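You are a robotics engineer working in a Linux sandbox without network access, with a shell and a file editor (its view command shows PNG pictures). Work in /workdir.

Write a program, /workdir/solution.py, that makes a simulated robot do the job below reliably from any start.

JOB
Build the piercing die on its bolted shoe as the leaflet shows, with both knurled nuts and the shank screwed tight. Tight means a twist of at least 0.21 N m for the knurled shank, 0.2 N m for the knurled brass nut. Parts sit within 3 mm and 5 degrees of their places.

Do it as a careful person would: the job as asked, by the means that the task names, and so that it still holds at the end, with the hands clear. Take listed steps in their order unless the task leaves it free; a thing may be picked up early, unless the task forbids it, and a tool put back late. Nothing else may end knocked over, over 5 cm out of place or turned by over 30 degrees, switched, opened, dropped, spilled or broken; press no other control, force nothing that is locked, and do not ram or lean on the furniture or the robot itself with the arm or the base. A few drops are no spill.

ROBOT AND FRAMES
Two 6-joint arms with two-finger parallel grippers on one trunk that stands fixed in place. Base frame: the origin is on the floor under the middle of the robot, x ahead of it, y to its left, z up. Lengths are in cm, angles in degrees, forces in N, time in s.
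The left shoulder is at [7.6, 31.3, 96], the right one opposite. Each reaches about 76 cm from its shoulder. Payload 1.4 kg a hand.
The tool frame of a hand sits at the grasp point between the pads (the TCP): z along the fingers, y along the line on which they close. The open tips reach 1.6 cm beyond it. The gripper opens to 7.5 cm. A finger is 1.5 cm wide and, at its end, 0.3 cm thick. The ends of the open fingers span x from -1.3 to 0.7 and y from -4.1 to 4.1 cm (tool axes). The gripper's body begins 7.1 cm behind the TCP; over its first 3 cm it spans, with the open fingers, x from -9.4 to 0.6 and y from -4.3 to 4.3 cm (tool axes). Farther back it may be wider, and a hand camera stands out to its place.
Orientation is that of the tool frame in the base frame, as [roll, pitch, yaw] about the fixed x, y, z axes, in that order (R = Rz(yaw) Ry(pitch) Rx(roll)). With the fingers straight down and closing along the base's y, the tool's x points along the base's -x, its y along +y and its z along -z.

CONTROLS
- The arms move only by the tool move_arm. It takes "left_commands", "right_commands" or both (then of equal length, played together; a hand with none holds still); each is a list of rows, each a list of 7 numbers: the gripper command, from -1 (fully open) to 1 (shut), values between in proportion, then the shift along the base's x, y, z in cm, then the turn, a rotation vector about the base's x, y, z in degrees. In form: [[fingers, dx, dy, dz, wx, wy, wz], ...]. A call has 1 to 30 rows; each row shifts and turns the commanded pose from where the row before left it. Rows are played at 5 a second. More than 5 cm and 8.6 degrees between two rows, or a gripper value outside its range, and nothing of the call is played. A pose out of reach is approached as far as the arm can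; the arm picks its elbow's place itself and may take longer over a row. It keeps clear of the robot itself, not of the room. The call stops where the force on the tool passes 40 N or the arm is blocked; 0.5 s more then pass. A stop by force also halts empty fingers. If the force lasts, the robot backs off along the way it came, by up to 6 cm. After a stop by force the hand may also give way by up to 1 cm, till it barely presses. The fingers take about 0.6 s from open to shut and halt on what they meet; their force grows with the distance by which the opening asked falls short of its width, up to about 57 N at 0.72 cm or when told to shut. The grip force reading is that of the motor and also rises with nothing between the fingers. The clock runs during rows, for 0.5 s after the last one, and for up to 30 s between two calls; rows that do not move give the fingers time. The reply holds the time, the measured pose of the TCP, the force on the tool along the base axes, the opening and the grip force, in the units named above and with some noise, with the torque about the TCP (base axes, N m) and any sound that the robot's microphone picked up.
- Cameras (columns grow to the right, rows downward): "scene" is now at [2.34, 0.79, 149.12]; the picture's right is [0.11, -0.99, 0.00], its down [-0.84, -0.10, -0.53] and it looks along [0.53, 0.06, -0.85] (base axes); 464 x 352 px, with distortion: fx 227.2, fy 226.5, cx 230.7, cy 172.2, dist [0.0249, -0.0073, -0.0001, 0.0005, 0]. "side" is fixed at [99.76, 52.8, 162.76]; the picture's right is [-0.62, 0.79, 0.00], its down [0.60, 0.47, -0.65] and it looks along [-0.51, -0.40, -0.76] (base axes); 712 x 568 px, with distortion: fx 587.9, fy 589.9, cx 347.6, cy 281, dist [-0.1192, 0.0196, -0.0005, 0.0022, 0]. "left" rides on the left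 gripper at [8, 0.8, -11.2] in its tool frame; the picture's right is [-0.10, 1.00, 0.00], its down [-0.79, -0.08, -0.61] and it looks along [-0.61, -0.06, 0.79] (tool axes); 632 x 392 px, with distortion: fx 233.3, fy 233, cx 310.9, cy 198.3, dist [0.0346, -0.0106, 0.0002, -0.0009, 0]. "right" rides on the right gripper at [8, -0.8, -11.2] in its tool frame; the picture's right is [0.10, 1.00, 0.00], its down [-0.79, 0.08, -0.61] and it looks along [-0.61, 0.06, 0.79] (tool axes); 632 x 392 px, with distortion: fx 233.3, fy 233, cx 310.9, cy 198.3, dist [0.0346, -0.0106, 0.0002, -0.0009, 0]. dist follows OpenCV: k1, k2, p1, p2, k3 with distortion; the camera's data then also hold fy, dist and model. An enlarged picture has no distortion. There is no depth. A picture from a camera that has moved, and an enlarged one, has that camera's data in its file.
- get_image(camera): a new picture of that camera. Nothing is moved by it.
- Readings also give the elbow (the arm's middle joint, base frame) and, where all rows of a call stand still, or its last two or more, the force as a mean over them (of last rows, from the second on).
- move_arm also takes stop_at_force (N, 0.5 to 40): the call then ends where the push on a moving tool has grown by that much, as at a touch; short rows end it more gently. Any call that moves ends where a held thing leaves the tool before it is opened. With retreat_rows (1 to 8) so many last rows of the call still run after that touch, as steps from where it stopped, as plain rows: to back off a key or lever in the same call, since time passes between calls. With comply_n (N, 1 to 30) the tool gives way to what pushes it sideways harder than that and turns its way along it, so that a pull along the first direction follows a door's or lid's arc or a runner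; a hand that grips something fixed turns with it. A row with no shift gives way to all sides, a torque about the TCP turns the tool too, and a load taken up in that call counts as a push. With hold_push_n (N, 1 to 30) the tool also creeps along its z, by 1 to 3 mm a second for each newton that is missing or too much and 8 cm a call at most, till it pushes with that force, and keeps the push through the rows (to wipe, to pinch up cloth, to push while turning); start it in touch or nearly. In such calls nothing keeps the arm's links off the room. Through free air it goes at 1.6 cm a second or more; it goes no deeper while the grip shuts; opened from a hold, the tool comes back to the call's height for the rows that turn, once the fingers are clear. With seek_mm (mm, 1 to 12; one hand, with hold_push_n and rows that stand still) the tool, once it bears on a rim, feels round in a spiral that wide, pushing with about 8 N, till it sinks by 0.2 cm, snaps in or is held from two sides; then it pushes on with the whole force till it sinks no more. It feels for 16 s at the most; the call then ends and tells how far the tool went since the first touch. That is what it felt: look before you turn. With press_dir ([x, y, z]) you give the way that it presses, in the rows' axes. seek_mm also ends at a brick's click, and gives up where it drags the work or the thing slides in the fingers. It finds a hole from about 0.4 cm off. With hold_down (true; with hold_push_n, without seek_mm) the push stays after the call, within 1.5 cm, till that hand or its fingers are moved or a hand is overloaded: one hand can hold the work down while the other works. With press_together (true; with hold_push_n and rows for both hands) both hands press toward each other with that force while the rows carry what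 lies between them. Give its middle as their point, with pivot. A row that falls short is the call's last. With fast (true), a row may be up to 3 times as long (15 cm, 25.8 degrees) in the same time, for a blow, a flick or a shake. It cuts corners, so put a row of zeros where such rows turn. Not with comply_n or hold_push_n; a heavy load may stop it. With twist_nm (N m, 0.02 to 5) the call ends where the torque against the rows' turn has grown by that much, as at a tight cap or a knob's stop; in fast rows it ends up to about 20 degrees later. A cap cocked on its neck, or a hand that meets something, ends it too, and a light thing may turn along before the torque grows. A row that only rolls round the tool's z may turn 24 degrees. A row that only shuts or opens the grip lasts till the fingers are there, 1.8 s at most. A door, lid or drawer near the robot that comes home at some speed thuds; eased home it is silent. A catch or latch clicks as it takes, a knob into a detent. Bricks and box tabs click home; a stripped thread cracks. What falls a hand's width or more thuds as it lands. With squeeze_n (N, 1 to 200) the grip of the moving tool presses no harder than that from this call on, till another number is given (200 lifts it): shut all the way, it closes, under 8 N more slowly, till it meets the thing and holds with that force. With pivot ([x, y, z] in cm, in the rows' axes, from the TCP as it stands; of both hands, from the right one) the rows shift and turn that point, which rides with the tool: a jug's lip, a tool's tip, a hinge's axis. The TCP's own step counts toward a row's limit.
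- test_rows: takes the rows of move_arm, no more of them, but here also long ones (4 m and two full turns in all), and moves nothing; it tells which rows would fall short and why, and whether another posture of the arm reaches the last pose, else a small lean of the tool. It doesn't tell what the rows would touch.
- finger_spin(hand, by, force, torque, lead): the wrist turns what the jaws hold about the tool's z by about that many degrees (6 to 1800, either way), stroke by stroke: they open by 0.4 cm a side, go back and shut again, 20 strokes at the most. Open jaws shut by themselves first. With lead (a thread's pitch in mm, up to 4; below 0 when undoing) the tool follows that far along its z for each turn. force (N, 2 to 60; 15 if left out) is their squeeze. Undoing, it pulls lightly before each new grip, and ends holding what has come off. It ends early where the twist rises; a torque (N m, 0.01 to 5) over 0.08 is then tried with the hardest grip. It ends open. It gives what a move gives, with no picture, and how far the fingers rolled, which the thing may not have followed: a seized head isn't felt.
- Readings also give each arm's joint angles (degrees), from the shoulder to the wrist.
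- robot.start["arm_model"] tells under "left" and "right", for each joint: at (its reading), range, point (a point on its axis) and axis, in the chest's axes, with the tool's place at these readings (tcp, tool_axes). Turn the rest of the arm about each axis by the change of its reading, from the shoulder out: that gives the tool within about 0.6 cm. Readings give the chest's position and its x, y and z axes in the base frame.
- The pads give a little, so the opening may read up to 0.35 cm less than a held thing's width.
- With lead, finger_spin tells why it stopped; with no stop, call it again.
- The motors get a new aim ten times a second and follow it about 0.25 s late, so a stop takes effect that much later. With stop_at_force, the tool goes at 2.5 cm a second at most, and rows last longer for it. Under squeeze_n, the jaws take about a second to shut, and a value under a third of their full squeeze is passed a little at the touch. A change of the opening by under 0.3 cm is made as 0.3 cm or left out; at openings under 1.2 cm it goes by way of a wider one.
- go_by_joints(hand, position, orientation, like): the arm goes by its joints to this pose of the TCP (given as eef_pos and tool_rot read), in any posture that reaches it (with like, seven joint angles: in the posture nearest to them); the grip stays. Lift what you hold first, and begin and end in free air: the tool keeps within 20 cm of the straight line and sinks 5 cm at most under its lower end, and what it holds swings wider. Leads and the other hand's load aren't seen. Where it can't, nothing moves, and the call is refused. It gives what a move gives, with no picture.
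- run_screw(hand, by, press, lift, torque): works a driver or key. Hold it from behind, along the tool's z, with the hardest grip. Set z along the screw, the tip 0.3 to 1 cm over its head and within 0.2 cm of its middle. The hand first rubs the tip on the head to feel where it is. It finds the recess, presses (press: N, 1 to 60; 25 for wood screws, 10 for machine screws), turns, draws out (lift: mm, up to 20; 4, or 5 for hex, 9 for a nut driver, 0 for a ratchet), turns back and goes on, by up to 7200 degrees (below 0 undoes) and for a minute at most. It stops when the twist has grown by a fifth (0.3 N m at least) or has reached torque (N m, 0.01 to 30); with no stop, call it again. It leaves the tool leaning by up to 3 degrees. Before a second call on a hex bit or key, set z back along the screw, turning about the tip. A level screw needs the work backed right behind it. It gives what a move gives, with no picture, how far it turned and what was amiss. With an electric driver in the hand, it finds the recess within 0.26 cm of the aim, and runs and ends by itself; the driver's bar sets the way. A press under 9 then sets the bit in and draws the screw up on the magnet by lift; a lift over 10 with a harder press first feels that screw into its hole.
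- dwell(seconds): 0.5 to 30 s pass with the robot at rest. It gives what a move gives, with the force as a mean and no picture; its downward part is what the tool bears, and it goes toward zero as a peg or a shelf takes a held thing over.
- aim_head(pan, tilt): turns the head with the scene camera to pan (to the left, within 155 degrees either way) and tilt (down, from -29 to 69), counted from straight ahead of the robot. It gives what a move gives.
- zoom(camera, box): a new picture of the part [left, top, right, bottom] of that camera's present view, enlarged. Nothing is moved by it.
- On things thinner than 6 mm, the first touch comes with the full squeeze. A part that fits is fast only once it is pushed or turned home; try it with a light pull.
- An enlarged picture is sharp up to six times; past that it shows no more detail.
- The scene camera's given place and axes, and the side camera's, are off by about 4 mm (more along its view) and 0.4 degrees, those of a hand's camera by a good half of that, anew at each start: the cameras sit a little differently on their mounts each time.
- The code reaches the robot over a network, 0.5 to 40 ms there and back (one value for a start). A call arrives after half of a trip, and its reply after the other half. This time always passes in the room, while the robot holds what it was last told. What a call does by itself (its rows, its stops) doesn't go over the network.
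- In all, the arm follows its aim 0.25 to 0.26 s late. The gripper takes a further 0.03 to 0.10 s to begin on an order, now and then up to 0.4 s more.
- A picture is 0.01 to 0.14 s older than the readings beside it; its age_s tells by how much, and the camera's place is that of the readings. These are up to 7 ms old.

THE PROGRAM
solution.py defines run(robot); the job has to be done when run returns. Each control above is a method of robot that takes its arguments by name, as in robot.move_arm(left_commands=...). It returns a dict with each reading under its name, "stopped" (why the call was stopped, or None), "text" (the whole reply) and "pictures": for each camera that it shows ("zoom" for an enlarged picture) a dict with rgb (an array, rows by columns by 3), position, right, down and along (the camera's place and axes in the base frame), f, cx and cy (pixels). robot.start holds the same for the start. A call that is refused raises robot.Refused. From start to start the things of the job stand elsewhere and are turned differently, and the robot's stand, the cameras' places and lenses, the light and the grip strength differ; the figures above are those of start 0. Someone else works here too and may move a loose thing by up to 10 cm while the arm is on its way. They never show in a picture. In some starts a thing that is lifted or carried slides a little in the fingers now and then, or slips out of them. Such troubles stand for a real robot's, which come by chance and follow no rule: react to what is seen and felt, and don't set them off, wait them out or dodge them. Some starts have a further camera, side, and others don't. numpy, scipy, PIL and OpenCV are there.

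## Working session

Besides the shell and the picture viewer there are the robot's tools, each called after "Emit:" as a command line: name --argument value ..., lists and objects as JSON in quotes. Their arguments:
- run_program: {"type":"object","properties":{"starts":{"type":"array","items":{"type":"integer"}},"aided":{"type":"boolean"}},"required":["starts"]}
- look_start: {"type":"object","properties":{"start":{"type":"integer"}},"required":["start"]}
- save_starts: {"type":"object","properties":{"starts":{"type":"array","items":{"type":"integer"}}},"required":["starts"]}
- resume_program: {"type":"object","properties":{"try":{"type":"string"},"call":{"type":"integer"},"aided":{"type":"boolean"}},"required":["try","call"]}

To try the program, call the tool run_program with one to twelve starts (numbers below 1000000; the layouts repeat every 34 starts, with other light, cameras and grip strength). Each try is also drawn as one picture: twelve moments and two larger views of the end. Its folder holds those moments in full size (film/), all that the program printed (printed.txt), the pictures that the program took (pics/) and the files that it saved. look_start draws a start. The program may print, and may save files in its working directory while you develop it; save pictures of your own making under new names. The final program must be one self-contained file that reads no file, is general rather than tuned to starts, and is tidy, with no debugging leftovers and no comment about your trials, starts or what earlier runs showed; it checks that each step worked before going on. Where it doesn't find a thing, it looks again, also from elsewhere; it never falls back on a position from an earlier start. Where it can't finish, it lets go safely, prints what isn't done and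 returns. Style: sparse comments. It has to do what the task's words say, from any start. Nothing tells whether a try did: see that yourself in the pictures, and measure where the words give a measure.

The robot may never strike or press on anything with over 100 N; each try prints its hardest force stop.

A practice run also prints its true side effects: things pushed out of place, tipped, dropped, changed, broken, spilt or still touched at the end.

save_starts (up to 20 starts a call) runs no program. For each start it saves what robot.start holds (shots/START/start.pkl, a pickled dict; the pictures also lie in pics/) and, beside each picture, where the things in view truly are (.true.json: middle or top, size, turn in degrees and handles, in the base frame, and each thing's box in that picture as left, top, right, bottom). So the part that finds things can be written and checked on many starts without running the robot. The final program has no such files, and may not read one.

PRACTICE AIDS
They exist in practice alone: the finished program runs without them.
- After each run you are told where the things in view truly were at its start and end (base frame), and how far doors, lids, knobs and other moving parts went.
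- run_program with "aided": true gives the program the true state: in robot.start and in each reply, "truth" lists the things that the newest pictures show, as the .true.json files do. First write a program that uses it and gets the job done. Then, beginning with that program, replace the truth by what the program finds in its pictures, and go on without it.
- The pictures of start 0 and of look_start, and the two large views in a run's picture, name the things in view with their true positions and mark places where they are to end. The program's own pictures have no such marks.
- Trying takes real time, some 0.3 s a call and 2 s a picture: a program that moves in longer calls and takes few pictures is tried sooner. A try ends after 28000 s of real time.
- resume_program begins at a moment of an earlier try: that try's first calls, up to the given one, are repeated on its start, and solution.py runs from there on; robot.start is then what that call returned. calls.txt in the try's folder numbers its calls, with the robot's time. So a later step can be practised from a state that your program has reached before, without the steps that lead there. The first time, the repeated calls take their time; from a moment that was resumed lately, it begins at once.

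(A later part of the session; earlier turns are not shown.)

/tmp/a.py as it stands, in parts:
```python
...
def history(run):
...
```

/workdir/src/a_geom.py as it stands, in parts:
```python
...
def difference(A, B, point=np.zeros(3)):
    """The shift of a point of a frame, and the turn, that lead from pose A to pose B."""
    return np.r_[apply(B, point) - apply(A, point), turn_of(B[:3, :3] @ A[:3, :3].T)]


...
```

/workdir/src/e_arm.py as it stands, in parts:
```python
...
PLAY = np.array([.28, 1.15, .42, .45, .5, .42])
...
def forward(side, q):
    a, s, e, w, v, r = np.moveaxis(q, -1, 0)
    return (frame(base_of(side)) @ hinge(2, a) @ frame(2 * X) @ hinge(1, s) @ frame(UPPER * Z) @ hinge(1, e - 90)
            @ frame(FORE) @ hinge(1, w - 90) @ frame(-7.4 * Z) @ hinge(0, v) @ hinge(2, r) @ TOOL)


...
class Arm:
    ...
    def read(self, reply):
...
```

```bash
cd /workdir; cat src/b_parts.py; cat src/dev_main.py src/x_try.py tools/build.py; diff /tmp/src_015/e_arm.py src/e_arm.py
```

```text
# ---------------------------------------------------------------- the kit

def tube(radius, height, bore, bevel=0.0, sink=0.0):
    return Round(bevelled(radius, 0, height, bevel), bevelled(bore, 0, height, -sink))


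def bevelled(radius, z0, z1, bevel):
    ends = [(z0, radius - bevel), (z0 + abs(bevel), radius), (z1 - abs(bevel), radius), (z1, radius - bevel)]
    return ends if bevel else ends[1:3]


def pairs(*holes):
    return [(side * x, r) for x, r in holes for side in (1, -1)]


def stud(x, radius, z0, z1):
    top = [(z1 - .11, radius), (z1, radius - .11)]
    return Round([(z0, radius)] + top, x=x, rims=top)


# Where a part is held: its width there, the stretch of its axis with that width, and the height of the finger tips;
# and where it is pressed: the opening of the fingers, and the height of the face that their tips bear on.
Grip = namedtuple('Grip', 'width low high tip straddle face')

SHOE = Shape('shoe', [Slab(22, 8.38, 0, 2.39, pairs((8.5, .815)))]
             + [Slab(2.6, 5.95, 0, .85, x=x) for x in (12.3, -12.3)]
             + [stud(x, .39, 2.39, 7.39) for x in (4, -4)]
             + [Round([(.85, .72), (1.4, .72)], x=x, y=y, rims=[(1.4, .62)]) for x in (12.35, -12.35) for y in (1.6, -1.6)], 'grey')
RACK_HOLES = [(-8.6, .91), (-3.6, .91), (.9, .5), (4.9, .5), (8.7, .38)]
RACK = Shape('rack', [Slab(21.9, 4.8, 0, 2.83, RACK_HOLES)], 'beech')
LEAFLET = Shape('leaflet', [Slab(42, .5, 0, 31)], 'grey')

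BLOCK = Shape('block', [Slab(10.4, 4.6, 0, 1.6, pairs((4, .435), (1.6, .822)) + [(0, .325)])],
              'grey', Grip(4.6, 0, 1.6, .3, 2.6, 1.6), 5.2)
STRIPPER = Shape('stripper', [Slab(10.4, 4.6, 0, .8, pairs((4, .44), (1.6, .48)))], 'gold', Grip(4.6, 0, .8, .15, 2.6, .8), 2)
HOLDER = Shape('holder', [Slab(21.6, 4.6, 0, 1.4, pairs((8.5, 1.24), (1.6, .425))), stud(0, .5, 1.4, 4.4)],
               'red', Grip(1, 1.4, 4.3, 1.8, 2.6, 1.4), 6)
BUTTON = Shape('button', [tube(.8, 1.6, .433, .104)], 'grey', Grip(1.6, .1, 1.5, .85, 0, 1.6))
PIN = Shape('pin', [Round([(0, .22), (.085, .305), (1.2, .305), (1.21, .6), (1.946, .6), (2.1, .446)])],
            'grey', Grip(1.2, 1.2, 1.95, 1.2, 0, 2.1))
SPACER = Shape('spacer', [tube(1.1, 1, .433, .05, .05)], 'green', Grip(2.2, 0, 1, .2, 1.5, 1))
NUT = Shape('nut', [tube(1.192, 1.2, .432, 0, .083)], 'gold', Grip(2.4, 0, 1.2, .3, 1.6, 1.2))
PILLAR = Shape('pillar', [Round(bevelled(.8, 0, 10.8, .16))], 'grey', Grip(1.6, .15, 10.65, 8.2, 0, 10.8), 1.7)
SPRING = Shape('spring', [tube(1.595, 5.2, .911)], 'blue', Grip(3.2, 0, 5.2, 3, 2.4, 5.2), 1)
BUSH = Shape('bush', [Round(bevelled(1.7, 0, .8, .05) + [(.81, 1.2), (2.257, 1.2), (2.4, 1.057)], bevelled(.836, 0, 2.4, -.05))],
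             'gold', Grip(2.4, .8, 2.25, 1.25, 2.8, .8), .7)
PUNCH = Shape('punch', [Round([(0, .4), (4.49, .4), (4.5, .65), (5.24, .65), (5.3, .59)])], 'grey', Grip(1.3, 4.5, 5.25, 4.35, 0, 5.3))
DISC = Shape('disc', [tube(2.6, .8, .55)], 'grey', Grip(5.2, 0, .8, .15, 2.6, .8), 1.3)
SHANK = Shape('shank', [Round([(0, 1.57), (1.19, 1.57), (1.2, 1.25), (4.2, 1.25), (4.4, 1.05)], [(0, .55), (1.6, .55), (1.61, -2)],
                              rims=[(0, 1.57), (0, .55), (1.19, 1.57), (1.2, 1.25), (4.2, 1.25), (4.4, 1.05)])],
              'grey', Grip(2.5, 1.2, 4.2, 2, 0, 4.4), 1.6)

# Colours as (log red/green, log green/blue) against the table's wood, and how far they may stray.
TINTS = dict(red=(.9, -.13, .45), gold=(.15, .85, .55), green=(-.75, .13, .4), blue=(-.5, -.8, .3),
             grey=(-.2, -.36, .26), beech=(.11, .05, .07), wood=(0, 0, .1))

REVERSIBLE = (BUTTON, SPACER, NUT, PILLAR, SPRING, DISC)
UNSTEADY = (PIN, PILLAR, PUNCH)
THREADED = (NUT, SHANK)
AFLOAT = (PILLAR, SPRING, BUSH, PUNCH, DISC, SHANK)

# Where each part goes on the shoe: its x and z there, the part that guides it in, the level at which that begins,
# and how far above its seat the fingers have to let it go.
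Seat = namedtuple('Seat', 'shape x z guide entry drop')
SEATS = [Seat(shape, x, *rest) for shape, xs, *rest in (
    (BLOCK, (0,), 2.39, SHOE, 7.39, 0),
    (BUTTON, (-1.6, 1.6), 2.39, BLOCK, 3.99, .9),
    (PIN, (0,), 2.79, BLOCK, 3.99, .2),
    (SPACER, (-4, 4), 3.99, SHOE, 7.39, 0),
    (STRIPPER, (0,), 4.99, SHOE, 7.39, 0),
    (NUT, (-4, 4), 5.79, SHOE, 7.39, .8),
    (PILLAR, (-8.5, 8.5), .4, SHOE, 2.39, 0),
    (SPRING, (-8.5, 8.5), 2.39, PILLAR, 11.2, 0),
    (BUSH, (-8.5, 8.5), 7.59, PILLAR, 11.2, 0),
    (HOLDER, (0,), 8.39, BUSH, 9.99, 0),
    (PUNCH, (-1.6, 1.6), 5.29, HOLDER, 9.79, .3),
    (DISC, (0,), 10.59, HOLDER, 12.79, 0),
    (SHANK, (0,), 11.39, HOLDER, 12.79, .95)) for x in xs]


import os, sys, pickle, time, traceback
sys.stdout = open('log.txt', 'w', buffering=1)
np.set_printoptions(precision=2, suppress=True, linewidth=200)
DEV = dict(calls=0, t=0.0, n=0, pics=0)
SH = {s.name: s for s in (SHOE, RACK, LEAFLET, BLOCK, STRIPPER, HOLDER, BUTTON, PIN, SPACER, NUT, PILLAR, SPRING, BUSH, PUNCH, DISC, SHANK)}
os.makedirs('tr', exist_ok=True)
START = int(os.getcwd().split('start')[-1].split('_')[0])


def note(*a):
    print('%d %.0f' % (DEV['calls'], DEV['t']), *a)


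def trace(tag, view, bodies, *others):
    im = view.rgb.copy()
    for b in bodies:
        P, _ = outline(view, b, [*bodies, *others], 5)
        for u, v in view.project(apply(b.pose, P)) if len(P) else []:
            im[int(round(v)), int(round(u))] = (255, 0, 255)
    name = 'tr/%04d_%s' % (DEV['calls'], tag)
    while os.path.exists(name + '.jpg'): name += '_'
    cv2.imwrite(name + '.jpg', im[..., ::-1], [cv2.IMWRITE_JPEG_QUALITY, 92])
    pack = lambda b: (b.name, b.pose, b.give, b.expected, b.pivot, b.shape.solids[0].half * 2 if b.name == 'hand' else 0)
    pickle.dump(dict(png=cv2.imencode('.webp', view.rgb, [cv2.IMWRITE_WEBP_QUALITY, 97])[1], f=view.f, centre=view.centre, pose=view.pose,
                     bodies=[pack(b) for b in bodies], others=[pack(b) for b in others]), open(name + '.pkl', 'wb'))


class Counted:
    Refused = None

    def __init__(self, robot):
        self.robot, self.start, self.Refused = robot, robot.start, robot.Refused

    def __getattr__(self, name):
        def call(**kw):
            t0 = time.time()
            r = getattr(self.robot, name)(**kw)
            DEV.setdefault('real', {}).setdefault(name, []).append(time.time() - t0)
            DEV['calls'] += 1
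            DEV['t'] = r.get('t', DEV['t'])
            if 't' in r:
                pickle.dump((name, kw, {k: v for k, v in r.items() if k not in ('pictures', 'arm_model')}), open('moves.pkl', 'ab'))
                DEV['last'] = {k: v for k, v in r.items() if k != 'pictures'}
            if r.get('stopped') or 'out of reach' in r.get('text', '') or 'sound' in r.get('text', '').lower() or 'hear' in r.get('text', '').lower():
                note('   >>', name, r.get('stopped'), '|', ' / '.join(l for l in r['text'].split('\n') if not l.startswith(('left_', 'right_', 'chest', 'head', 't:')))[:500])
            return r
        return call


def checkpoint(job):
    import io
    class P(pickle.Pickler):
        def persistent_id(self, o):
            if isinstance(o, Shape) and o.name in SH: return ('shape', o.name)
            if isinstance(o, Seat): return ('seat', SEATS.index(o))
            if isinstance(o, Counted): return ('robot', '')
            if isinstance(o, type) and globals().get(o.__name__) is o and o.__module__ == Job.__module__: return ('class', o.__name__)
    os.makedirs('state', exist_ok=True)
    P(open('state/%d.pkl' % DEV['calls'], 'wb')).dump((job, dict(DEV)))
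    note('checkpoint', {k: (len(v), round(sum(v))) for k, v in DEV.get('real', {}).items()}, 'cpu %.0f' % time.process_time())


def resumed(robot):
    if robot.start['t'] < .01:
        return None
    class U(pickle.Unpickler):
        def persistent_load(self, p):
            return {'shape': SH.get, 'seat': lambda k: SEATS[k], 'robot': lambda k: robot, 'class': globals().get}[p[0]](p[1])
    job, dev = U(open(open('/workdir/resume.txt').read().strip(), 'rb')).load()
    DEV.update(dev)
    for arm in job.arms:
        note('resumed', robot.start['t'], dev['t'], robot.start.get(arm.name + '_eef_pos'), dev['last'][arm.name + '_eef_pos'])
    return job


_run = run
PATIENCE = 1900


def run(robot):
    robot = Counted(robot)
    job = resumed(robot)
    if not job:
        return _run(robot)
    try:
        job.build()
        job.free_hands()
    except Exception:
        traceback.print_exc(file=sys.stdout)
import glob,sys,re
mode=sys.argv[1] if len(sys.argv)>1 else 'dev'
parts=[f for f in sorted(glob.glob('/workdir/src/[a-w]_*.py'))]
txt=''.join(open(f).read() for f in parts)
if mode=='final':
    txt=''.join(l for l in txt.splitlines(True) if not l.rstrip().endswith('# dev'))
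else:
    txt+=open('/workdir/src/dev_main.py').read()
    if mode!='dev': txt+=open('/workdir/src/%s.py'%mode).read()
open('/workdir/solution.py','w').write(txt);compile(txt,'solution.py','exec');print(len(txt.splitlines()),'lines')
83c83
<         self.fingers, self.load, self.gears = -1.0, 0.0, np.zeros(6)
---
>         self.fingers, self.load, self.gears, self.adrift = -1.0, 0.0, np.zeros(6), True
95,96c95,96
<             self.command = self.motors
<             self.joint_doubt[:, 0, 0] += 1
---
>             self.command, self.adrift = self.motors, True
>             self.joint_doubt[:, 0, 0] += .2
215c215,221
<             self.learn_play(way + crept)
---
>             # After a stop, or where the joints are far off, it is the commanded pose that was reckoned wrong.
>             astray = difference(forward(self.side, self.motors), forward(self.side, self.motors + self.lag))
>             if self.adrift or norm(astray[:3]) > 1.8 or norm(astray[3:]) > 3:
>                 self.command, self.adrift = self.command - self.lag, np.count_nonzero(way) < 5
>                 note('      resync', astray)  # dev
>             else:
>                 self.learn_play(way + crept)
298,301c304,306
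<         """Follows a clockwise path, and tells the torque (N m) that the lag of the roll joint shows at its end."""
<         if not self.follow([*path[2:-2:5 if fast else 2], path[-1]], True, opening, fast):
<             raise Trouble('the fingers came off the knurl')
<         return -np.radians(self.lag[5]) * STIFFNESS[5]
---
>         """Follows a clockwise path. Tells the torque (N m) that the roll joint's lag shows at its end, or None if it was stopped."""
>         if self.follow([*path[2:-2:5 if fast else 2], path[-1]], True, opening, fast):
>             return -np.radians(self.lag[5]) * STIFFNESS[5]
```

```bash
cd /workdir; cat /tmp/a.py; cat tools/lib.py; cat tools/brief.py; grep -l go_by_joints runs/*/solution.py | head; ls runs | tr '\n' ' '; grep ">>" runs/013*/log.txt runs/015*/log.txt runs/016*/log.txt | cut -c1-330 | head -50
```

```text
exec(open('/workdir/tools/lib.py').read())
import sys
def moves(run):
    f=open('/workdir/runs/%s/moves.pkl'%run,'rb');out=[]
    while True:
        try: out.append(pickle.load(f))
        except EOFError: return out
def meas(r,n): return frame(r[n+'_eef_pos'],Rotation.from_euler('xyz',r[n+'_tool_rot'],degrees=True).as_matrix())
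def history(run):
    s=run.split('start')[1];st=pickle.load(open('/workdir/shots/%s/start.pkl'%s,'rb'))
    cmd={n:meas(st,n) for n in('left','right')};prev={n:inverse(1 if n=='left' else -1,cmd[n]) for n in cmd};ok={n:True for n in cmd};H=[]
    for name,kw,r in moves(run):
        for n in cmd:
            side=1 if n=='left' else -1
            q=inverse(side,meas(r,n));rows=kw.get(n+'_commands');aims=[inverse(side,cmd[n])]
            for row in rows or []:
                cmd[n]=frame(cmd[n][:3,3]+row[1:4],turn(row[4:])@cmd[n][:3,:3]);aims.append(inverse(side,cmd[n]))
            mine=rows or kw.get('hand')==n
            if mine and (len(kw)>1): ok[n]=False
            if mine and r['stopped'] and 'measured' in r['stopped']: cmd[n]=meas(r,n);ok[n]=True;aims[-1]=q
            if mine: H.append(dict(n=n,t=r['t'],aims=np.array(aims),q0=prev[n],q=q,ok=ok[n],kw=kw,r=r,force=np.array(r[n+'_ft_force'])))
            prev[n]=q
    return H
if __name__=='__main__':
    np.set_printoptions(precision=2,suppress=True,linewidth=250)
    for h in history(sys.argv[1]):
        if float(sys.argv[2])<=h['t']<=float(sys.argv[3]): print('%s %.0f %2d %d'%(h['n'][0],h['t'],len(h['aims'])-1,h['ok']),'daim',h['aims'][-1]-h['aims'][0],'dq',h['q']-h['q0'],'lag',h['aims'][-1]-h['q'])
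import sys,time;sys.path.insert(0,'/workdir/tools')
from common import *
for _f in sorted(glob.glob('/workdir/src/[a-w]_*.py')): exec(compile(open(_f).read(),_f,'exec'))
def overlay(view,bodies,others=(),sc=1,labels=None):
    im=cv2.resize(view.rgb,None,fx=sc,fy=sc,interpolation=cv2.INTER_CUBIC) if sc!=1 else view.rgb.copy()
    for k,b in enumerate(bodies):
        P,_=outline(view,b,list(bodies)+list(others),3)
        for u,v in (view.project(apply(b.pose,P))+.5)*sc-.5 if len(P) else []:
            im[int(round(v)),int(round(u))]=(255,0,255) if b.give is not None else (0,255,255)
        if labels: cv2.putText(im,labels[k],tuple(int(x) for x in view.project(b.middle)*sc+(12,-12)),0,.45,(255,255,255))
    return im
SH={s.name:s for s in (SHOE,RACK,LEAFLET,BLOCK,STRIPPER,HOLDER,BUTTON,PIN,SPACER,NUT,PILLAR,SPRING,BUSH,PUNCH,DISC,SHANK)}
def calib(items,make,D,names,reaches=(6,4,3,2,2,1.5,1.5),rest=None):
    """items: (view, body(loosened), others); make(D)->solids"""
    for reach in reaches:
        S=Shape('x',make(D));n=len(names);H=np.zeros((n,n));g=np.zeros(n)
        for v,b,oth in items:
            b.shape=S;refine([v],[b],oth,(reach,reach))
            step=2.5*norm(b.middle-v.eye)/v.f*1.00037
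            eye=apply(inv(b.pose),v.eye)
            def pts(S): return [np.vstack(x) for x in zip(*[e for s in S for e in s.edges(eye,step)])]
            P,Dd=pts(S.solids);W=apply(b.pose,P)
            keep=~np.any([crosses(s,P,eye,-.015) for s in S.solids],0)&v.inside(v.project(W))
            for o in oth: keep&=~o.hides(W,v.eye,.1 if o.name=='hand' else -.015)
            uv,nn=drawn(v,b,P,Dd);miss,w=v.nearest_edges(uv,nn,reach);w=w*keep/(1+(miss/max(.5,reach/3))**2)/3
            J=[]
            for k in range(6):
                d=np.zeros(6);d[k]=1e-3
                J.append(((v.project(apply(nudged(b.pose,d,apply(b.pose,b.pivot)),P))-uv)*nn).sum(1)/1e-3)
            for nm in names:
                d=dict(D);d[nm]+=1e-6;P2=pts(make(d))[0]
                J.append(((v.project(apply(b.pose,P2))-uv)*nn).sum(1)/1e-6 if P2.shape==P.shape else 0*miss)
            J=np.array(J).T;pr=np.linalg.inv(b.give);A=J.T@(J*w[:,None]);A[:6,:6]+=pr;r=J.T@(w*miss);r[:6]-=pr@offset(b)
            K=np.linalg.solve(A[:6,:6],A[:6,6:]);H+=A[6:,6:]-A[6:,:6]@K;g+=r[6:]-K.T@r[:6]
        d=np.linalg.solve(H+np.eye(n)*20,g)
        for nm,x in zip(names,d): D[nm]=float(D[nm]+x)
    sd=np.sqrt(np.diag(np.linalg.inv(H+np.eye(n))))
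    print(len(items),' '.join('%s=%.3f(%.3f)'%(nm,D[nm],s) for nm,s in zip(names,sd)))
def nudge_to(v,b,others,reach,blur=1.5):
    P,Dd=outline(v,b,others,2.5)
    if len(P)<12: return 0
    uv,n=drawn(v,b,P,Dd);s,at=peak(slide(v.edges,uv,n,reach,blur))
    c=b.middle;b.pose=shifted(b.pose,v.on_level(v.project(c)+at-reach,c[2])-c);return s
def note(*a): print(*a)
def trace(*a): pass
def load_trace(path):
    d=pickle.load(open(path,'rb'));T=d['pose']
    v=View(dict(rgb=cv2.imdecode(d['png'],1),f=d['f'],cx=d['centre'][0],cy=d['centre'][1],position=T[:3,3],right=T[:3,0],down=T[:3,1],along=T[:3,2]))
    def un(t):
        b=Body(hand_shape(t[5]) if t[0]=='hand' else SH[t[0]],t[1]);b.give,b.expected,b.pivot=t[2:5];return b
    return v,[un(t) for t in d['bodies']],[un(t) for t in d['others']]
import sys,re
for f in sys.argv[1:]:
    out=[];last=None
    for l in open(f):
        w=l.split()
        if len(w)>8 and w[2].isupper() and 'cost' in l: out.append('%s %s%s c%.0f t%s e%s'%(w[2][:3],w[4][0],'' if 'final' in l else '>',float(w[6]),w[8],w[10]))
        elif 'SCREW' in l: out[-1]+=' (%s n%s t%s e%s)'%(w[3][0],w[4],w[6],w[8])
        elif 'SHOVE' in l: out.append('SHOVE '+w[3])
        elif 'NUDGE' in l: out.append('NUDGE')
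        elif 'PRESS' in l and 'fake' not in f: out.append('PRESS')
        elif 'probed' in l: out[-1]+=' p'
        elif w and not w[0].isdigit(): out.append('!! '+l.strip()[:70])
        if w and w[0].isdigit(): last=w[1]
    print(f.split('/')[-2],'t',last,':',' | '.join(out))
001_start0 003_start0 004_start0 004_start1 004_start2 004_start3 004_start4 004_start5 005_start0 005_start34 006_start10 006_start11 006_start12 006_start13 006_start6 006_start7 006_start8 006_start9 007_start0 007_start1 007_start2 007_start3 008_start0 009_start0 009_start2 009_start6 009_start7 010_start2 010_start6 010_start7 011_start0 011_start2 011_start6 011_start7 012_start0 012_start2 012_start6 012_start7 013_start0 013_start1 013_start3 013_start9 014_start3 015_start2 015_start4 015_start5 015_start7 016_start14 016_start6 016_start8 016_start9 runs/013_start0/log.txt:499 698    >> move_arm stopped in row 4 (left hand): the held thing left the tool; the commanded pose is now the measured one | left joints allow a turn about the tool's z of: [150.0, -80.0] / stopped in row 4 (left hand): the held thing left the tool; the commanded pose is now the measured one
runs/013_start3/log.txt:537 736    >> move_arm stopped in row 6 (right hand): the held thing left the tool; the commanded pose is now the measured one | right joints allow a turn about the tool's z of: [90.0, -150.0] / heard: thud / stopped in row 6 (right hand): the held thing left the tool; the commanded pose is now the measur
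runs/013_start3/log.txt:775 957    >> move_arm stopped in row 6 (right hand): the held thing left the tool; the commanded pose is now the measured one | right joints allow a turn about the tool's z of: [60.0, -180.0] / heard: thud / stopped in row 6 (right hand): the held thing left the tool; the commanded pose is now the measur
runs/013_start3/log.txt:2565 2422    >> move_arm stopped in row 4 (right hand): the held thing left the tool; the commanded pose is now the measured one | right joints allow a turn about the tool's z of: [10.0, -240.0] / stopped in row 4 (right hand): the held thing left the tool; the commanded pose is now the measured one
runs/013_start3/log.txt:2592 2438    >> move_arm stopped in row 4 (right hand): the held thing left the tool; the commanded pose is now the measured one | right joints allow a turn about the tool's z of: [120.0, -120.0] / stopped in row 4 (right hand): the held thing left the tool; the commanded pose is now the measured one
runs/013_start9/log.txt:382 414    >> move_arm stopped in row 5 (left hand): the held thing left the tool; the commanded pose is now the measured one | left joints allow a turn about the tool's z of: [150.0, -90.0] / stopped in row 5 (left hand): the held thing left the tool; the commanded pose is now the measured one
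runs/013_start9/log.txt:589 629    >> move_arm stopped in row 10 (right hand): the held thing left the tool; the commanded pose is now the measured one | right joints allow a turn about the tool's z of: [60.0, -170.0] / stopped in row 10 (right hand): the held thing left the tool; the commanded pose is now the measured one
runs/013_start9/log.txt:3630 3381    >> move_arm None | right hand out of reach, approached as far as the arm can: row 1 (row 1: the arm can't take that pose from this posture; short by 1.2 cm and 2.0 degrees) / right joints allow a turn about the tool's z of: [100.0, 0.0]
runs/015_start2/log.txt:163 171    >> move_arm stopped in row 6 (left hand): the force on the tool passed its limit at 40 N (the readings are from after the stop); the commanded pose is now the measured one | left joints allow a turn about the tool's z of: [160.0, -80.0] / stops so far: 1, the hardest at 40 N / stopped in row 6 
runs/015_start2/log.txt:164 172    >> move_arm stopped in row 5 (left hand): the force on the tool passed its limit at 40 N (the readings are from after the stop); the commanded pose is now the measured one | left joints allow a turn about the tool's z of: [160.0, -80.0] / stops so far: 2, the hardest at 40 N / stopped in row 5 
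runs/015_start2/log.txt:211 199    >> move_arm None | left hand out of reach, approached as far as the arm can: row 1 (row 1: joint 4 at its end (1 is at the shoulder); short by 0.8 cm and 0.0 degrees) / left joints allow a turn about the tool's z of: [0.0, -30.0] / stops so far: 2, the hardest at 40 N
runs/015_start2/log.txt:220 207    >> move_arm stopped in row 4 (left hand): the held thing left the tool; the commanded pose is now the measured one | left joints allow a turn about the tool's z of: [30.0, -20.0] / stops so far: 2, the hardest at 40 N / stopped in row 4 (left hand): the held thing left the tool; the commanded p
runs/015_start2/log.txt:840 1095    >> move_arm stopped in row 4 (left hand): the held thing left the tool; the commanded pose is now the measured one | left joints allow a turn about the tool's z of: [160.0, -70.0] / stops so far: 2, the hardest at 40 N / stopped in row 4 (left hand): the held thing left the tool; the commanded
runs/015_start2/log.txt:870 1130    >> move_arm stopped in row 3 (left hand): the held thing left the tool; the commanded pose is now the measured one | left joints allow a turn about the tool's z of: [170.0, -70.0] / stops so far: 2, the hardest at 40 N / stopped in row 3 (left hand): the held thing left the tool; the commanded
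runs/015_start4/log.txt:1195 1408    >> move_arm stopped in row 4 (right hand): the held thing left the tool; the commanded pose is now the measured one | right joints allow a turn about the tool's z of: [120.0, -120.0] / stopped in row 4 (right hand): the held thing left the tool; the commanded pose is now the measured one
runs/015_start5/log.txt:287 425    >> move_arm stopped in row 6 (right hand): the held thing left the tool; the commanded pose is now the measured one | right joints allow a turn about the tool's z of: [110.0, -130.0] / stopped in row 6 (right hand): the held thing left the tool; the commanded pose is now the measured one
runs/015_start5/log.txt:317 451    >> move_arm stopped in row 6 (right hand): the held thing left the tool; the commanded pose is now the measured one | right joints allow a turn about the tool's z of: [150.0, -80.0] / stopped in row 6 (right hand): the held thing left the tool; the commanded pose is now the measured one
runs/015_start5/log.txt:753 1071    >> move_arm stopped in row 5 (right hand): the held thing left the tool; the commanded pose is now the measured one | right joints allow a turn about the tool's z of: [170.0, -70.0] / stopped in row 5 (right hand): the held thing left the tool; the commanded pose is now the measured one
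runs/015_start5/log.txt:783 1101    >> move_arm stopped in row 6 (right hand): the held thing left the tool; the commanded pose is now the measured one | right joints allow a turn about the tool's z of: [150.0, -90.0] / stopped in row 6 (right hand): the held thing left the tool; the commanded pose is now the measured one
runs/015_start5/log.txt:814 1130    >> move_arm stopped in row 4 (right hand): the held thing left the tool; the commanded pose is now the measured one | right joints allow a turn about the tool's z of: [140.0, -100.0] / stopped in row 4 (right hand): the held thing left the tool; the commanded pose is now the measured one
runs/015_start5/log.txt:846 1163    >> move_arm stopped in row 5 (right hand): the held thing left the tool; the commanded pose is now the measured one | right joints allow a turn about the tool's z of: [70.0, -170.0] / stopped in row 5 (right hand): the held thing left the tool; the commanded pose is now the measured one
runs/016_start14/log.txt:656 871    >> move_arm stopped in row 3 (left hand): the force on the tool passed its limit at 40 N (the readings are from after the stop); the commanded pose is now the measured one | left joints allow a turn about the tool's z of: [20.0, -220.0] / stops so far: 1, the hardest at 40 N / stopped in row 3
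runs/016_start6/log.txt:1495 1333    >> move_arm None | right hand out of reach, approached as far as the arm can: row 1 (row 1: the arm can't take that pose from this posture; short by 0.7 cm and 3.0 degrees) / right joints allow a turn about the tool's z of: [0.0, -80.0]
runs/016_start6/log.txt:1923 1850    >> move_arm None | right hand out of reach, approached as far as the arm can: row 1 (row 1: joint 4 at its end (1 is at the shoulder); short by 0.8 cm and 2.0 degrees) / right joints allow a turn about the tool's z of: [0.0, 0.0]
runs/016_start6/log.txt:1925 1853    >> move_arm None | right hand out of reach, approached as far as the arm can: row 4 (row 4: joint 6 at its end (1 is at the shoulder); short by 0.5 cm and 4.0 degrees) / right joints allow a turn about the tool's z of: [0.0, -240.0]
runs/016_start6/log.txt:1926 1854    >> move_arm stopped in row 3 (right hand): the held thing left the tool; the commanded pose is now the measured one | right joints allow a turn about the tool's z of: [0.0, -20.0] / stopped in row 3 (right hand): the held thing left the tool; the commanded pose is now the measured one
runs/016_start6/log.txt:1928 1859    >> move_arm None | right hand out of reach, approached as far as the arm can: row 3 (row 3: joint 4, 6 at its end (1 is at the shoulder); short by 0.3 cm and 20.0 degrees) / right joints allow a turn about the tool's z of: [0.0, 0.0]
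runs/016_start6/log.txt:1935 1873    >> move_arm None | right hand out of reach, approached as far as the arm can: row 1 (row 1: joint 4 at its end (1 is at the shoulder); short by 0.7 cm and 3.0 degrees) / right joints allow a turn about the tool's z of: [0.0, 0.0]
runs/016_start6/log.txt:1937 1875    >> move_arm None | right hand out of reach, approached as far as the arm can: row 1 (row 1: joint 4, 6 at its end (1 is at the shoulder); short by 1.4 cm and 4.0 degrees) / right joints allow a turn about the tool's z of: [0.0, 0.0]
runs/016_start6/log.txt:1939 1876    >> move_arm None | right hand out of reach, approached as far as the arm can: row 1 (row 1: joint 4, 6 at its end (1 is at the shoulder); short by 0.9 cm and 2.0 degrees) / right joints allow a turn about the tool's z of: [0.0, -10.0]
runs/016_start6/log.txt:1946 1891    >> move_arm None | right hand out of reach, approached as far as the arm can: row 1 (row 1: joint 4 at its end (1 is at the shoulder); short by 0.5 cm and 2.0 degrees) / right joints allow a turn about the tool's z of: [0.0, 0.0]
runs/016_start6/log.txt:1948 1894    >> move_arm None | right hand out of reach, approached as far as the arm can: row 1 (row 1: joint 4, 6 at its end (1 is at the shoulder); short by 0.7 cm and 3.0 degrees) / right joints allow a turn about the tool's z of: [0.0, 0.0]
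runs/016_start6/log.txt:1950 1896    >> move_arm None | right hand out of reach, approached as far as the arm can: row 3 (row 3: joint 6 at its end (1 is at the shoulder); short by 0.3 cm and 24.0 degrees) / right joints allow a turn about the tool's z of: [0.0, -10.0]
runs/016_start8/log.txt:2261 1757    >> move_arm None | left hand out of reach, approached as far as the arm can: row 10 (row 10: joint 4 at its end (1 is at the shoulder); short by 1.1 cm and 1.0 degrees) / left joints allow a turn about the tool's z of: [10.0, 0.0]
runs/016_start8/log.txt:2263 1759    >> move_arm None | left hand out of reach, approached as far as the arm can: row 3 (row 3: joint 4 at its end (1 is at the shoulder); short by 1.0 cm and 2.0 degrees) / left joints allow a turn about the tool's z of: [0.0, 0.0]
runs/016_start8/log.txt:2264 1760    >> move_arm None | left hand out of reach, approached as far as the arm can: row 1 (row 1: joint 4, 6 at its end (1 is at the shoulder); short by 1.5 cm and 3.0 degrees) / left joints allow a turn about the tool's z of: [0.0, 0.0]
runs/016_start8/log.txt:2285 1770    >> move_arm None | left hand out of reach, approached as far as the arm can: row 10 (row 10: joint 6 at its end (1 is at the shoulder); short by 1.8 cm and 5.0 degrees) / left joints allow a turn about the tool's z of: [0.0, -240.0]
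runs/016_start8/log.txt:2287 1772    >> move_arm None | left hand out of reach, approached as far as the arm can: row 7 (row 7: joint 4 at its end (1 is at the shoulder); short by 1.9 cm and 7.0 degrees) / left joints allow a turn about the tool's z of: [40.0, 0.0]
runs/016_start8/log.txt:2288 1773    >> move_arm None | left hand out of reach, approached as far as the arm can: row 1 (row 1: joint 4 at its end (1 is at the shoulder); short by 0.3 cm and 4.0 degrees) / left joints allow a turn about the tool's z of: [50.0, 0.0]
runs/016_start8/log.txt:2289 1774    >> move_arm None | left hand out of reach, approached as far as the arm can: row 1 (row 1: joint 4 at its end (1 is at the shoulder); short by 2.5 cm and 7.0 degrees) / left joints allow a turn about the tool's z of: [50.0, 0.0]
runs/016_start8/log.txt:2309 1780    >> move_arm None | left hand out of reach, approached as far as the arm can: row 1 (row 1: joint 4 at its end (1 is at the shoulder); short by 2.6 cm and 7.0 degrees) / left joints allow a turn about the tool's z of: [50.0, 0.0]
runs/016_start9/log.txt:491 530    >> move_arm None | right hand out of reach, approached as far as the arm can: row 1 (row 1: the arm can't take that pose from this posture; short by 1.0 cm and 2.0 degrees) / right joints allow a turn about the tool's z of: [0.0, -20.0]
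runs/016_start9/log.txt:696 839    >> move_arm stopped in row 4 (right hand): the held thing left the tool; the commanded pose is now the measured one | right joints allow a turn about the tool's z of: [60.0, -180.0] / stopped in row 4 (right hand): the held thing left the tool; the commanded pose is now the measured one
runs/016_start9/log.txt:701 847    >> move_arm stopped in row 8 (right hand): the force on the tool passed its limit at 48 N (the readings are from after the stop); the commanded pose is now the measured one | right joints allow a turn about the tool's z of: [150.0, -90.0] / stops so far: 1, the hardest at 48 N / stopped in row 
runs/016_start9/log.txt:706 856    >> move_arm stopped in row 5 (right hand): the held thing left the tool; the commanded pose is now the measured one | right joints allow a turn about the tool's z of: [90.0, -140.0] / stops so far: 1, the hardest at 48 N / stopped in row 5 (right hand): the held thing left the tool; the command
runs/016_start9/log.txt:712 866    >> move_arm stopped in row 2 (right hand): the held thing left the tool; the commanded pose is now the measured one | right joints allow a turn about the tool's z of: [90.0, -140.0] / stops so far: 1, the hardest at 48 N / stopped in row 2 (right hand): the held thing left the tool; the command
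runs/016_start9/log.txt:719 877    >> move_arm stopped in row 1 (right hand): the held thing left the tool; the commanded pose is now the measured one | right joints allow a turn about the tool's z of: [90.0, -140.0] / stops so far: 1, the hardest at 48 N / stopped in row 1 (right hand): the held thing left the tool; the command
runs/016_start9/log.txt:730 894    >> move_arm stopped in row 7 (right hand): the held thing left the tool; the commanded pose is now the measured one | right joints allow a turn about the tool's z of: [140.0, -100.0] / stops so far: 1, the hardest at 48 N / stopped in row 7 (right hand): the held thing left the tool; the comman
runs/016_start9/log.txt:769 932    >> move_arm stopped in row 5 (right hand): the force on the tool passed its limit at 40 N (the readings are from after the stop); the commanded pose is now the measured one | right joints allow a turn about the tool's z of: [100.0, -140.0] / stops so far: 2, the hardest at 48 N / stopped in row
runs/016_start9/log.txt:774 940    >> move_arm stopped in row 7 (right hand): the held thing left the tool; the commanded pose is now the measured one | right joints allow a turn about the tool's z of: [130.0, -100.0] / stops so far: 2, the hardest at 48 N / stopped in row 7 (right hand): the held thing left the tool; the comman
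```

```bash
cd /workdir; cat > /tmp/b.py <<'EOF'
exec(open('/tmp/a.py').read().split("if __name__")[0])
np.set_printoptions(precision=2,suppress=True,linewidth=250)
def show(run,t0,t1,n=None):
    for h in history(run):
        if t0<=h['t']<=t1 and (n is None or h['n'][0]==n):
            side=1 if h['n']=='left' else -1
            d=h['aims'][-1]-h['aims'][max(len(h['aims'])-3,0)]
            way=np.sign(h['q']-h['q0'])*(abs(h['q']-h['q0'])>.15)
            lag=h['aims'][-1]-h['q'];res=lag-way*PLAY
            print('%s %.0f %2d'%(h['n'][0],h['t'],len(h['aims'])-1),'q',h['q'].round().astype(int),'way',way.astype(int),'res',res,'cart',difference(forward(side,h['q']),forward(side,h['q']+res)),(h['r']['stopped'] or '')[:60], 'OOR' if 'out of reach' in h['r']['text'] else '')
if __name__=='__main__': show(sys.argv[1],float(sys.argv[2]),float(sys.argv[3]),sys.argv[4] if len(sys.argv)>4 else None)
EOF
python3 /tmp/b.py 015_start2 150 215 l; echo; python3 /tmp/b.py 016_start8 0 60
```

```text
l 150  1 q [-37  55  59  54   2  32] way [0 0 0 1 1 0] res [-0.04 -0.14  0.03 -0.66 -0.17  0.03] cart [ 0.19 -0.25  0.13 -0.59 -0.52 -0.05]  
l 151  1 q [-36  55  59  54   2  34] way [ 0 -1  1 -1  1  1] res [-0.12  0.28 -1.05  0.8   0.03  0.09] cart [ 0.03 -0.16  0.23  0.02  0.01 -0.03]  
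l 152  1 q [-37  55  59  54   3  35] way [-1  0  0  0  0  1] res [ 0.19 -0.11 -0.23  0.05  0.63  0.16] cart [ 0.32  0.19  0.18  0.29 -0.59  0.48]  
l 153  4 q [-37  56  60  54   3  35] way [ 0  1  1 -1  0  0] res [ 0.06  0.89 -1.25  0.99  0.1   0.03] cart [ 0.05  0.07 -0.2   0.45  0.45  0.11]  
l 154  4 q [-37  56  59  54   2  35] way [ 0  1 -1  1  0  0] res [-0.13  1.09  0.51 -0.63  0.17  0.11] cart [-0.27  0.11 -1.12  0.69  0.68  0.  ]  
l 157  3 q [-37  56  59  54   2  35] way [ 0 -1  0  1  0  0] res [-0.01 -0.52 -0.11 -0.65  0.03  0.05] cart [ 0.37 -0.28  0.5  -0.75 -1.04  0.04]  
l 158  1 q [-37  55  59  54   4  38] way [ 0 -1 -1  0  1  1] res [-0.04 -0.24  0.32 -0.05  0.01  0.03] cart [-0.09  0.02  0.06  0.02  0.02 -0.01]  
l 159  1 q [-37  55  59  54   4  37] way [ 0  0  0  0  0 -1] res [-0.05 -1.37 -0.16  0.02  0.11 -0.1 ] cart [ 0.3  -0.24  1.22 -0.8  -1.28 -0.12]  
l 160  1 q [-37  55  59  55   4  37] way [ 0  0 -1  1  1  1] res [-0.08 -1.37  0.6  -0.7  -0.12 -0.09] cart [ 0.19 -0.26  0.89 -0.96 -1.11 -0.19]  
l 160  1 q [-37  55  58  55   4  37] way [ 0  0 -1  0 -1 -1] res [ 0.05 -0.25  0.49 -0.11  0.11 -0.11] cart [-0.06  0.15 -0.02  0.19  0.03 -0.03]  
l 161  1 q [-37  55  59  55   4  36] way [ 0  0  0  0  1 -1] res [ 0.07 -0.16 -0.21 -0.02  0.12 -0.04] cart [ 0.18 -0.01  0.23 -0.13 -0.38  0.07]  
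l 162  1 q [-37  55  59  55   4  36] way [0 0 0 0 0 0] res [ 0.12 -0.1  -0.09 -0.07 -0.08 -0.64] cart [ 0.13  0.06  0.13 -0.08 -0.2  -0.52]  
l 164  1 q [-37  55  59  55   4  37] way [0 0 0 0 0 1] res [ 0.05 -0.06 -0.08 -0.1   0.08 -0.13] cart [ 0.12  0.    0.09 -0.06 -0.25 -0.06]  
l 164  1 q [-37  55  58  55   5  37] way [0 0 0 0 0 1] res [ 0.16  1.05 -0.06 -0.01 -0.04 -0.12] cart [-0.1   0.24 -0.84  0.57  0.8   0.03]  
l 166  4 q [-37  57  58  55   4  37] way [ 0  1 -1  1  0  0] res [ 0.06 -0.05  0.65 -0.7   0.17 -0.03] cart [ 0.04  0.1  -0.25  0.09 -0.18  0.06]  
l 167  3 q [-37  58  58  54   4  37] way [ 0  1  0 -1  0  0] res [ 0.1   0.1  -0.18  0.91  0.09 -0.12] cart [-0.19  0.29 -0.01  0.59  0.61 -0.  ]  
l 168  4 q [-37  57  56  58   4  37] way [ 0 -1 -1  1  0  0] res [ 0.08 -0.29 -0.25 -0.23  0.03 -0.09] cart [ 0.28 -0.11  0.35 -0.42 -0.64 -0.  ]  
l 171 21 q [-36  66  38  72   2  36] way [ 1  1 -1  1 -1 -1] res [-0.28 -1.15  0.42 -0.45  0.5   0.42] cart [ 0.16 -0.27  0.76 -0.34 -1.24  0.18] stopped in row 6 (left hand): the force on the tool passed i 
l 172 26 q [-33  65  39  71  -6  35] way [ 1 -1  1 -1 -1 -1] res [-0.28  1.15 -0.42  0.45  0.5   0.42] cart [-0.3   0.05 -0.8   1.06  0.77  0.17] stopped in row 5 (left hand): the force on the tool passed i 
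l 178 26 q [79 -1 99 79  5  2] way [ 1 -1  1  1  1 -1] res [ 3.2   0.76  0.47  0.44 -4.82 -2.24] cart [-0.13 -0.33 -0.48 -2.51 -4.38  0.79]  
l 185 15 q [26 67 46 71 -2 43] way [-1  1 -1 -1 -1  1] res [ 1.22 -4.13  8.34 -4.92 -4.84 -0.33] cart [-0.53 -0.69  0.22 -4.01 -2.83  1.21]  
l 186  1 q [25 62 55 63 -2 45] way [-1 -1  1 -1  0  1] res [ 1.27 -3.29  7.16 -5.7  -5.23 -0.19] cart [-0.12 -0.56  0.   -3.92 -3.93  1.05]  
l 191 15 q [ 80  -3 102  76   3   2] way [ 1 -1  1  1  1 -1] res [ 3.1   0.76  0.09  2.16 -5.   -2.25] cart [-0.11 -0.9  -0.22 -3.69 -4.35  0.52]  
l 198 15 q [31 73 34 77 -6 86] way [-1  1 -1  1 -1  1] res [  0.54 -10.19  18.66 -14.42  -2.65   1.13] cart [ 0.42 -0.06  0.87  0.74 -6.33  1.74]  
l 199  3 q [31 82 14 82 -6 87] way [-1  1 -1  1  0  1] res [ -1.03 -22.93  42.67 -25.49  -2.97   3.58] cart [-0.31 -2.24  1.8  -0.15 -6.21  2.28]  OOR
l 200  1 q [27 78 21 79 -8 87] way [-1 -1  1 -1 -1  1] res [ -0.98 -16.42  34.88 -20.41  -2.47   4.04] cart [-1.33 -2.44 -0.63 -1.76 -2.36  2.9 ]  
l 201  1 q [29 79 26 80 -6 87] way [1 1 1 1 1 0] res [ -1.05 -19.17  32.05 -23.03  -2.79   3.57] cart [ 1.21 -1.3   2.95  2.07 -9.85  2.49]  
l 202  3 q [29 66 52 64 -7 90] way [ 1 -1  1 -1  0  1] res [ -1.52 -11.31  20.92 -21.58  -1.55   4.27] cart [  1.77  -1.03   1.08   3.86 -10.9    2.62]  
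l 203  1 q [29 67 52 63 -6 90] way [-1  1  1 -1  1  0] res [ -1.44 -12.71  19.38 -19.24  -2.04   3.8 ] cart [  2.1   -0.96   2.97   3.61 -11.81   2.18]  
l 204  1 q [29 67 51 63 -7 90] way [ 1  0 -1 -1 -1 -1] res [ -1.41 -11.36  20.94 -19.91  -1.76   4.13] cart [ 1.18 -1.32  1.14  2.86 -9.58  2.55]  
l 204  1 q [28 66 52 63 -5 90] way [-1 -1  1  0  1  1] res [ -1.59  -9.93  19.39 -19.77  -1.95   3.4 ] cart [ 1.56 -1.38  0.61  2.72 -9.85  1.67]  
l 205  2 q [29 66 52 67 -5 90] way [0 0 1 1 0 0] res [ -1.62 -11.48  19.33 -19.45  -1.93   4.  ] cart [  1.94  -1.15   1.61   3.47 -10.83   2.36]  
l 207  4 q [29 63 51 75 -5 90] way [ 0 -1 -1  1  0  0] res [ 0.    1.15  0.42 -0.45  0.    0.  ] cart [-0.31 -0.17 -1.07 -0.54  0.98  0.  ] stopped in row 4 (left hand): the held thing left the tool;  
l 210 14 q [ 82  -1 101  78   1   0] way [ 1 -1  1  1  1 -1] res [ 0.24  0.74 -0.17  0.11 -0.16 -0.39] cart [-0.07  0.08 -0.2  -0.69 -0.05 -0.17]  

l 3 12 q [ 82  -1 100  80   1   0] way [ 1 -1  1  1  1 -1] res [ 0.07  0.7  -0.08  0.11 -0.82  0.26] cart [ 0.23  0.   -0.22 -0.84 -0.71  0.32]  
r 7 18 q [-82   0 100  80   0   0] way [-1 -1  1  1  1  1] res [ 0.18  0.35 -0.12  0.2   0.09 -0.21] cart [ 0.11  0.02 -0.07  0.44 -0.03 -0.02]  
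l 23 24 q [-36  55  53  78   8 -52] way [-1  1 -1 -1  1 -1] res [ 0.35  0.35 -1.49  1.13  0.2  -0.02] cart [ 0.27  0.2   0.38  0.15 -0.12  0.31]  
l 25  9 q [-33  41  76  62  -1  -1] way [ 1 -1  1 -1 -1  1] res [-0.06  0.23  0.12 -0.21 -0.14  0.11] cart [-0.06 -0.07 -0.21 -0.05  0.19  0.04]  
l 28  9 q [-32  52  58  75  -8  53] way [ 1  1 -1  1 -1  1] res [-0.05 -0.09 -0.28  0.07 -0.17  0.13] cart [ 0.05 -0.14  0.19 -0.29 -0.16  0.09]  
l 34 22 q [ 81  -1 101  80   0   0] way [ 1 -1  1  1  1 -1] res [ 0.17  0.67 -0.05  0.21  0.09 -0.01] cart [-0.1  -0.01 -0.2  -0.81  0.21  0.17]  
r 39 25 q [39 62 40 79  0 58] way [ 1  1 -1 -1  0  1] res [ 0.07 -0.61  0.4  -0.32 -0.54 -0.35] cart [ 0.11 -0.02  0.35 -0.08 -0.76 -0.28]  
r 42  9 q [42 56 49 74 -1  0] way [ 1 -1  1 -1 -1 -1] res [ 0.08 -0.45  0.89 -0.72  0.23 -0.12] cart [-0.1   0.1  -0.04  0.36 -0.06 -0.03]  
r 45  9 q [ 44  60  43  76   1 -57] way [ 1  1 -1  1  1 -1] res [-0.05 -0.39  0.   -0.13 -0.32 -0.24] cart [ 0.19  0.01  0.29  0.13 -0.59 -0.29]  
r 51 26 q [-82  -1 101  79  -1  -1] way [-1 -1  1  1 -1  1] res [-0.08  0.22  0.22  0.25  0.68 -0.02] cart [ 0.14  0.2  -0.15  0.79 -0.57 -0.09]  
l 55 17 q [ -9  26 118  36   1 -28] way [-1  1  1 -1  1 -1] res [-0.25 -0.67  0.22 -0.25  0.19  0.16] cart [ 0.13 -0.11  0.25  0.07 -0.73 -0.08]  
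l 56  1 q [-10  27 120  31   1 -28] way [-1  1  1 -1 -1  1] res [-0.08 -0.84  0.3  -0.37  0.09 -0.1 ] cart [ 0.21 -0.05  0.3  -0.07 -0.91 -0.18]  
l 57  4 q [-10  30 122  26   1 -28] way [ 1  1  1 -1  1 -1] res [-0.02 -0.33 -0.04 -0.5   0.07 -0.  ] cart [ 0.35 -0.05  0.14 -0.08 -0.87 -0.02]  
l 58  1 q [-10  30 122  26   1 -27] way [-1  0  0  0  0  1] res [ 0.34  0.91 -0.25 -0.67  0.16 -0.18] cart [ 0.18  0.2  -0.4   0.16 -0.04  0.17]  
l 59  1 q [-10  30 122  26   1 -28] way [ 0  0  0  0  0 -1] res [ 0.02  0.95 -0.13 -0.82  0.16  0.06] cart [ 0.11  0.04 -0.45  0.16 -0.03  0.09]  
l 60  1 q [-10  30 122  26   1 -27] way [0 0 0 0 0 1] res [ 0.12  1.01 -0.21 -0.75  0.12 -0.17] cart [ 0.14  0.09 -0.46  0.13  0.02 -0.05]  
```

```bash
cd /workdir; head -12 runs/015_start2/calls.txt | cut -c1-200; grep -m5 "  move" runs/015_start2/log.txt; grep -m3 "  move" runs/013_start0/log.txt; cat src/a_geom.py | sed -n 1,110p
```

```text
1 3.0 s move_arm
2 3.1 s zoom
3 6.3 s move_arm
4 6.3 s zoom
5 7.6 s aim_head
6 7.6 s get_image
7 7.6 s zoom
8 7.7 s zoom
9 7.7 s zoom
10 7.7 s zoom
11 7.7 s zoom
12 7.8 s zoom
1 3       move [ 1 -1  1  1 -1  1] lag [ 0.01  0.88 -0.47  0.37  0.31  0.02] bias [-0.01 -0.82  0.44 -0.35 -0.3  -0.02] play [0.28 1.13 0.42 0.45 0.5  0.42] e 100 
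3 6       move [-1 -1  1  1  1 -1] lag [ 0.68  0.54 -0.09  0.28 -0.21 -0.4 ] bias [-0.67 -0.5   0.09 -0.27  0.21  0.39] play [0.28 1.14 0.42 0.45 0.5  0.42] e 100 
24 21       move [-1  1 -1 -1  1 -1] lag [ 0.05 -0.34 -1.05  0.63 -0.2   0.16] bias [-0.06 -0.62  0.97 -0.75 -0.14 -0.15] play [0.28 1.07 0.44 0.42 0.48 0.41] e 54 
26 24       move [-1 -1  1 -1 -1  1] lag [ 0.1  -0.57  0.62 -0.49  0.14 -0.18] bias [-0.15 -0.26  0.64 -0.42 -0.26  0.  ] play [0.28 1.13 0.45 0.43 0.47 0.4 ] e 58 
28 26       move [-1  1 -1  1  1  1] lag [-0.12 -0.84  1.1  -0.74 -0.17  0.34] bias [-0.04  0.24  0.11  0.05 -0.12 -0.29] play [0.28 1.04 0.43 0.41 0.46 0.4 ] e 52 
1 3       move [ 1 -1  1  1 -1  1] lag [ 0.01  0.68  0.01  0.14 -0.09  0.11] bias [-0.01 -0.64 -0.01 -0.14  0.09 -0.11] play [0.28 1.13 0.42 0.45 0.5  0.42]
3 6       move [-1 -1  1  1  1 -1] lag [-0.1   0.65  0.12  0.16  0.19  0.08] bias [ 0.1  -0.61 -0.11 -0.15 -0.19 -0.08] play [0.28 1.13 0.42 0.45 0.5  0.42]
18 20       move [-1  1 -1 -1 -1 -1] lag [ 0.19 -0.51 -0.65  0.15  0.77 -0.22] bias [-0.18 -0.31  0.44 -0.26 -0.59  0.07] play [0.27 1.03 0.44 0.44 0.5  0.43]
from collections import namedtuple
from contextlib import suppress
from functools import cached_property, lru_cache, partial

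import cv2
import numpy as np
from scipy.linalg import block_diag
from scipy.spatial.transform import Rotation

X, Y, Z = np.eye(3)
TABLE = 74.0


# ---------------------------------------------------------------- frames

def turn(vec):
    return cv2.Rodrigues(np.radians(np.asarray(vec, float)))[0]


def turn_of(R):
    return Rotation.from_matrix(R).as_rotvec(degrees=True)


def frame(p=(0, 0, 0), R=None):
    T = np.eye(4)
    T[:3, 3] = p
    if R is not None:
        T[:3, :3] = R
    return T


def hinge(axis, degrees):
    """Frames turned about x, y or z (0, 1, 2) by an angle or an array of them."""
    a, i, j = np.radians(degrees), (axis + 1) % 3, (axis + 2) % 3
    T = np.tile(np.eye(4), np.shape(a) + (1, 1))
    T[..., i, i] = T[..., j, j] = np.cos(a)
    T[..., j, i], T[..., i, j] = np.sin(a), -np.sin(a)
    return T


def inv(T):
    return np.linalg.inv(T)


def apply(T, P):
    return np.asarray(P) @ T[:3, :3].T + T[:3, 3]


def flat(x, y, z, yaw=0.0):
    return frame((x, y, z), turn(Z * yaw))


def shifted(T, d):
    return frame(d) @ T


def nudged(T, d, about):
    """T shifted by d[:3] and turned by d[3:] about a point."""
    R = turn(d[3:])
    return frame(about + R @ (T[:3, 3] - about) + d[:3], R @ T[:3, :3])


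def difference(A, B, point=np.zeros(3)):
    """The shift of a point of a frame, and the turn, that lead from pose A to pose B."""
    return np.r_[apply(B, point) - apply(A, point), turn_of(B[:3, :3] @ A[:3, :3].T)]


def heading(v):
    return np.degrees(np.arctan2(v[1], v[0]))


def angle(a, b):
    return np.degrees(np.arctan2(norm(np.cross(a, b)), np.dot(a, b)))


def norm(v):
    return np.linalg.norm(v, axis=-1)


def unit(v):
    return v / (norm(v)[..., None] + 1e-12)


def wrap(a, period=360.0):
    return (a + period / 2) % period - period / 2


def swing(a, b):
    """The smallest turn that takes direction a to direction b."""
    return turn(unit(np.cross(a, b)) * angle(a, b))


# ---------------------------------------------------------------- solids

def segment(a, b, step):
    a, b = np.asarray(a, float), np.asarray(b, float)
    n = max(2, int(norm(b - a) / step))
    return a + np.outer((np.arange(n) + .5) / n, b - a), np.tile(unit(b - a), (n, 1))


def circle(x, y, z, r, step):
    n = max(12, int(2 * np.pi * r / step))
    a = (np.arange(n) + .5) * 2 * np.pi / n
    return np.c_[x + r * np.cos(a), y + r * np.sin(a), np.full(n, z)], np.c_[-np.sin(a), np.cos(a), np.zeros(n)]


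class Round:
    """A turned solid along z, given by (z, radius) corners of its outside and of its bore."""

    def __init__(self, outside, bore=(), x=0.0, y=0.0, rims=None):
```

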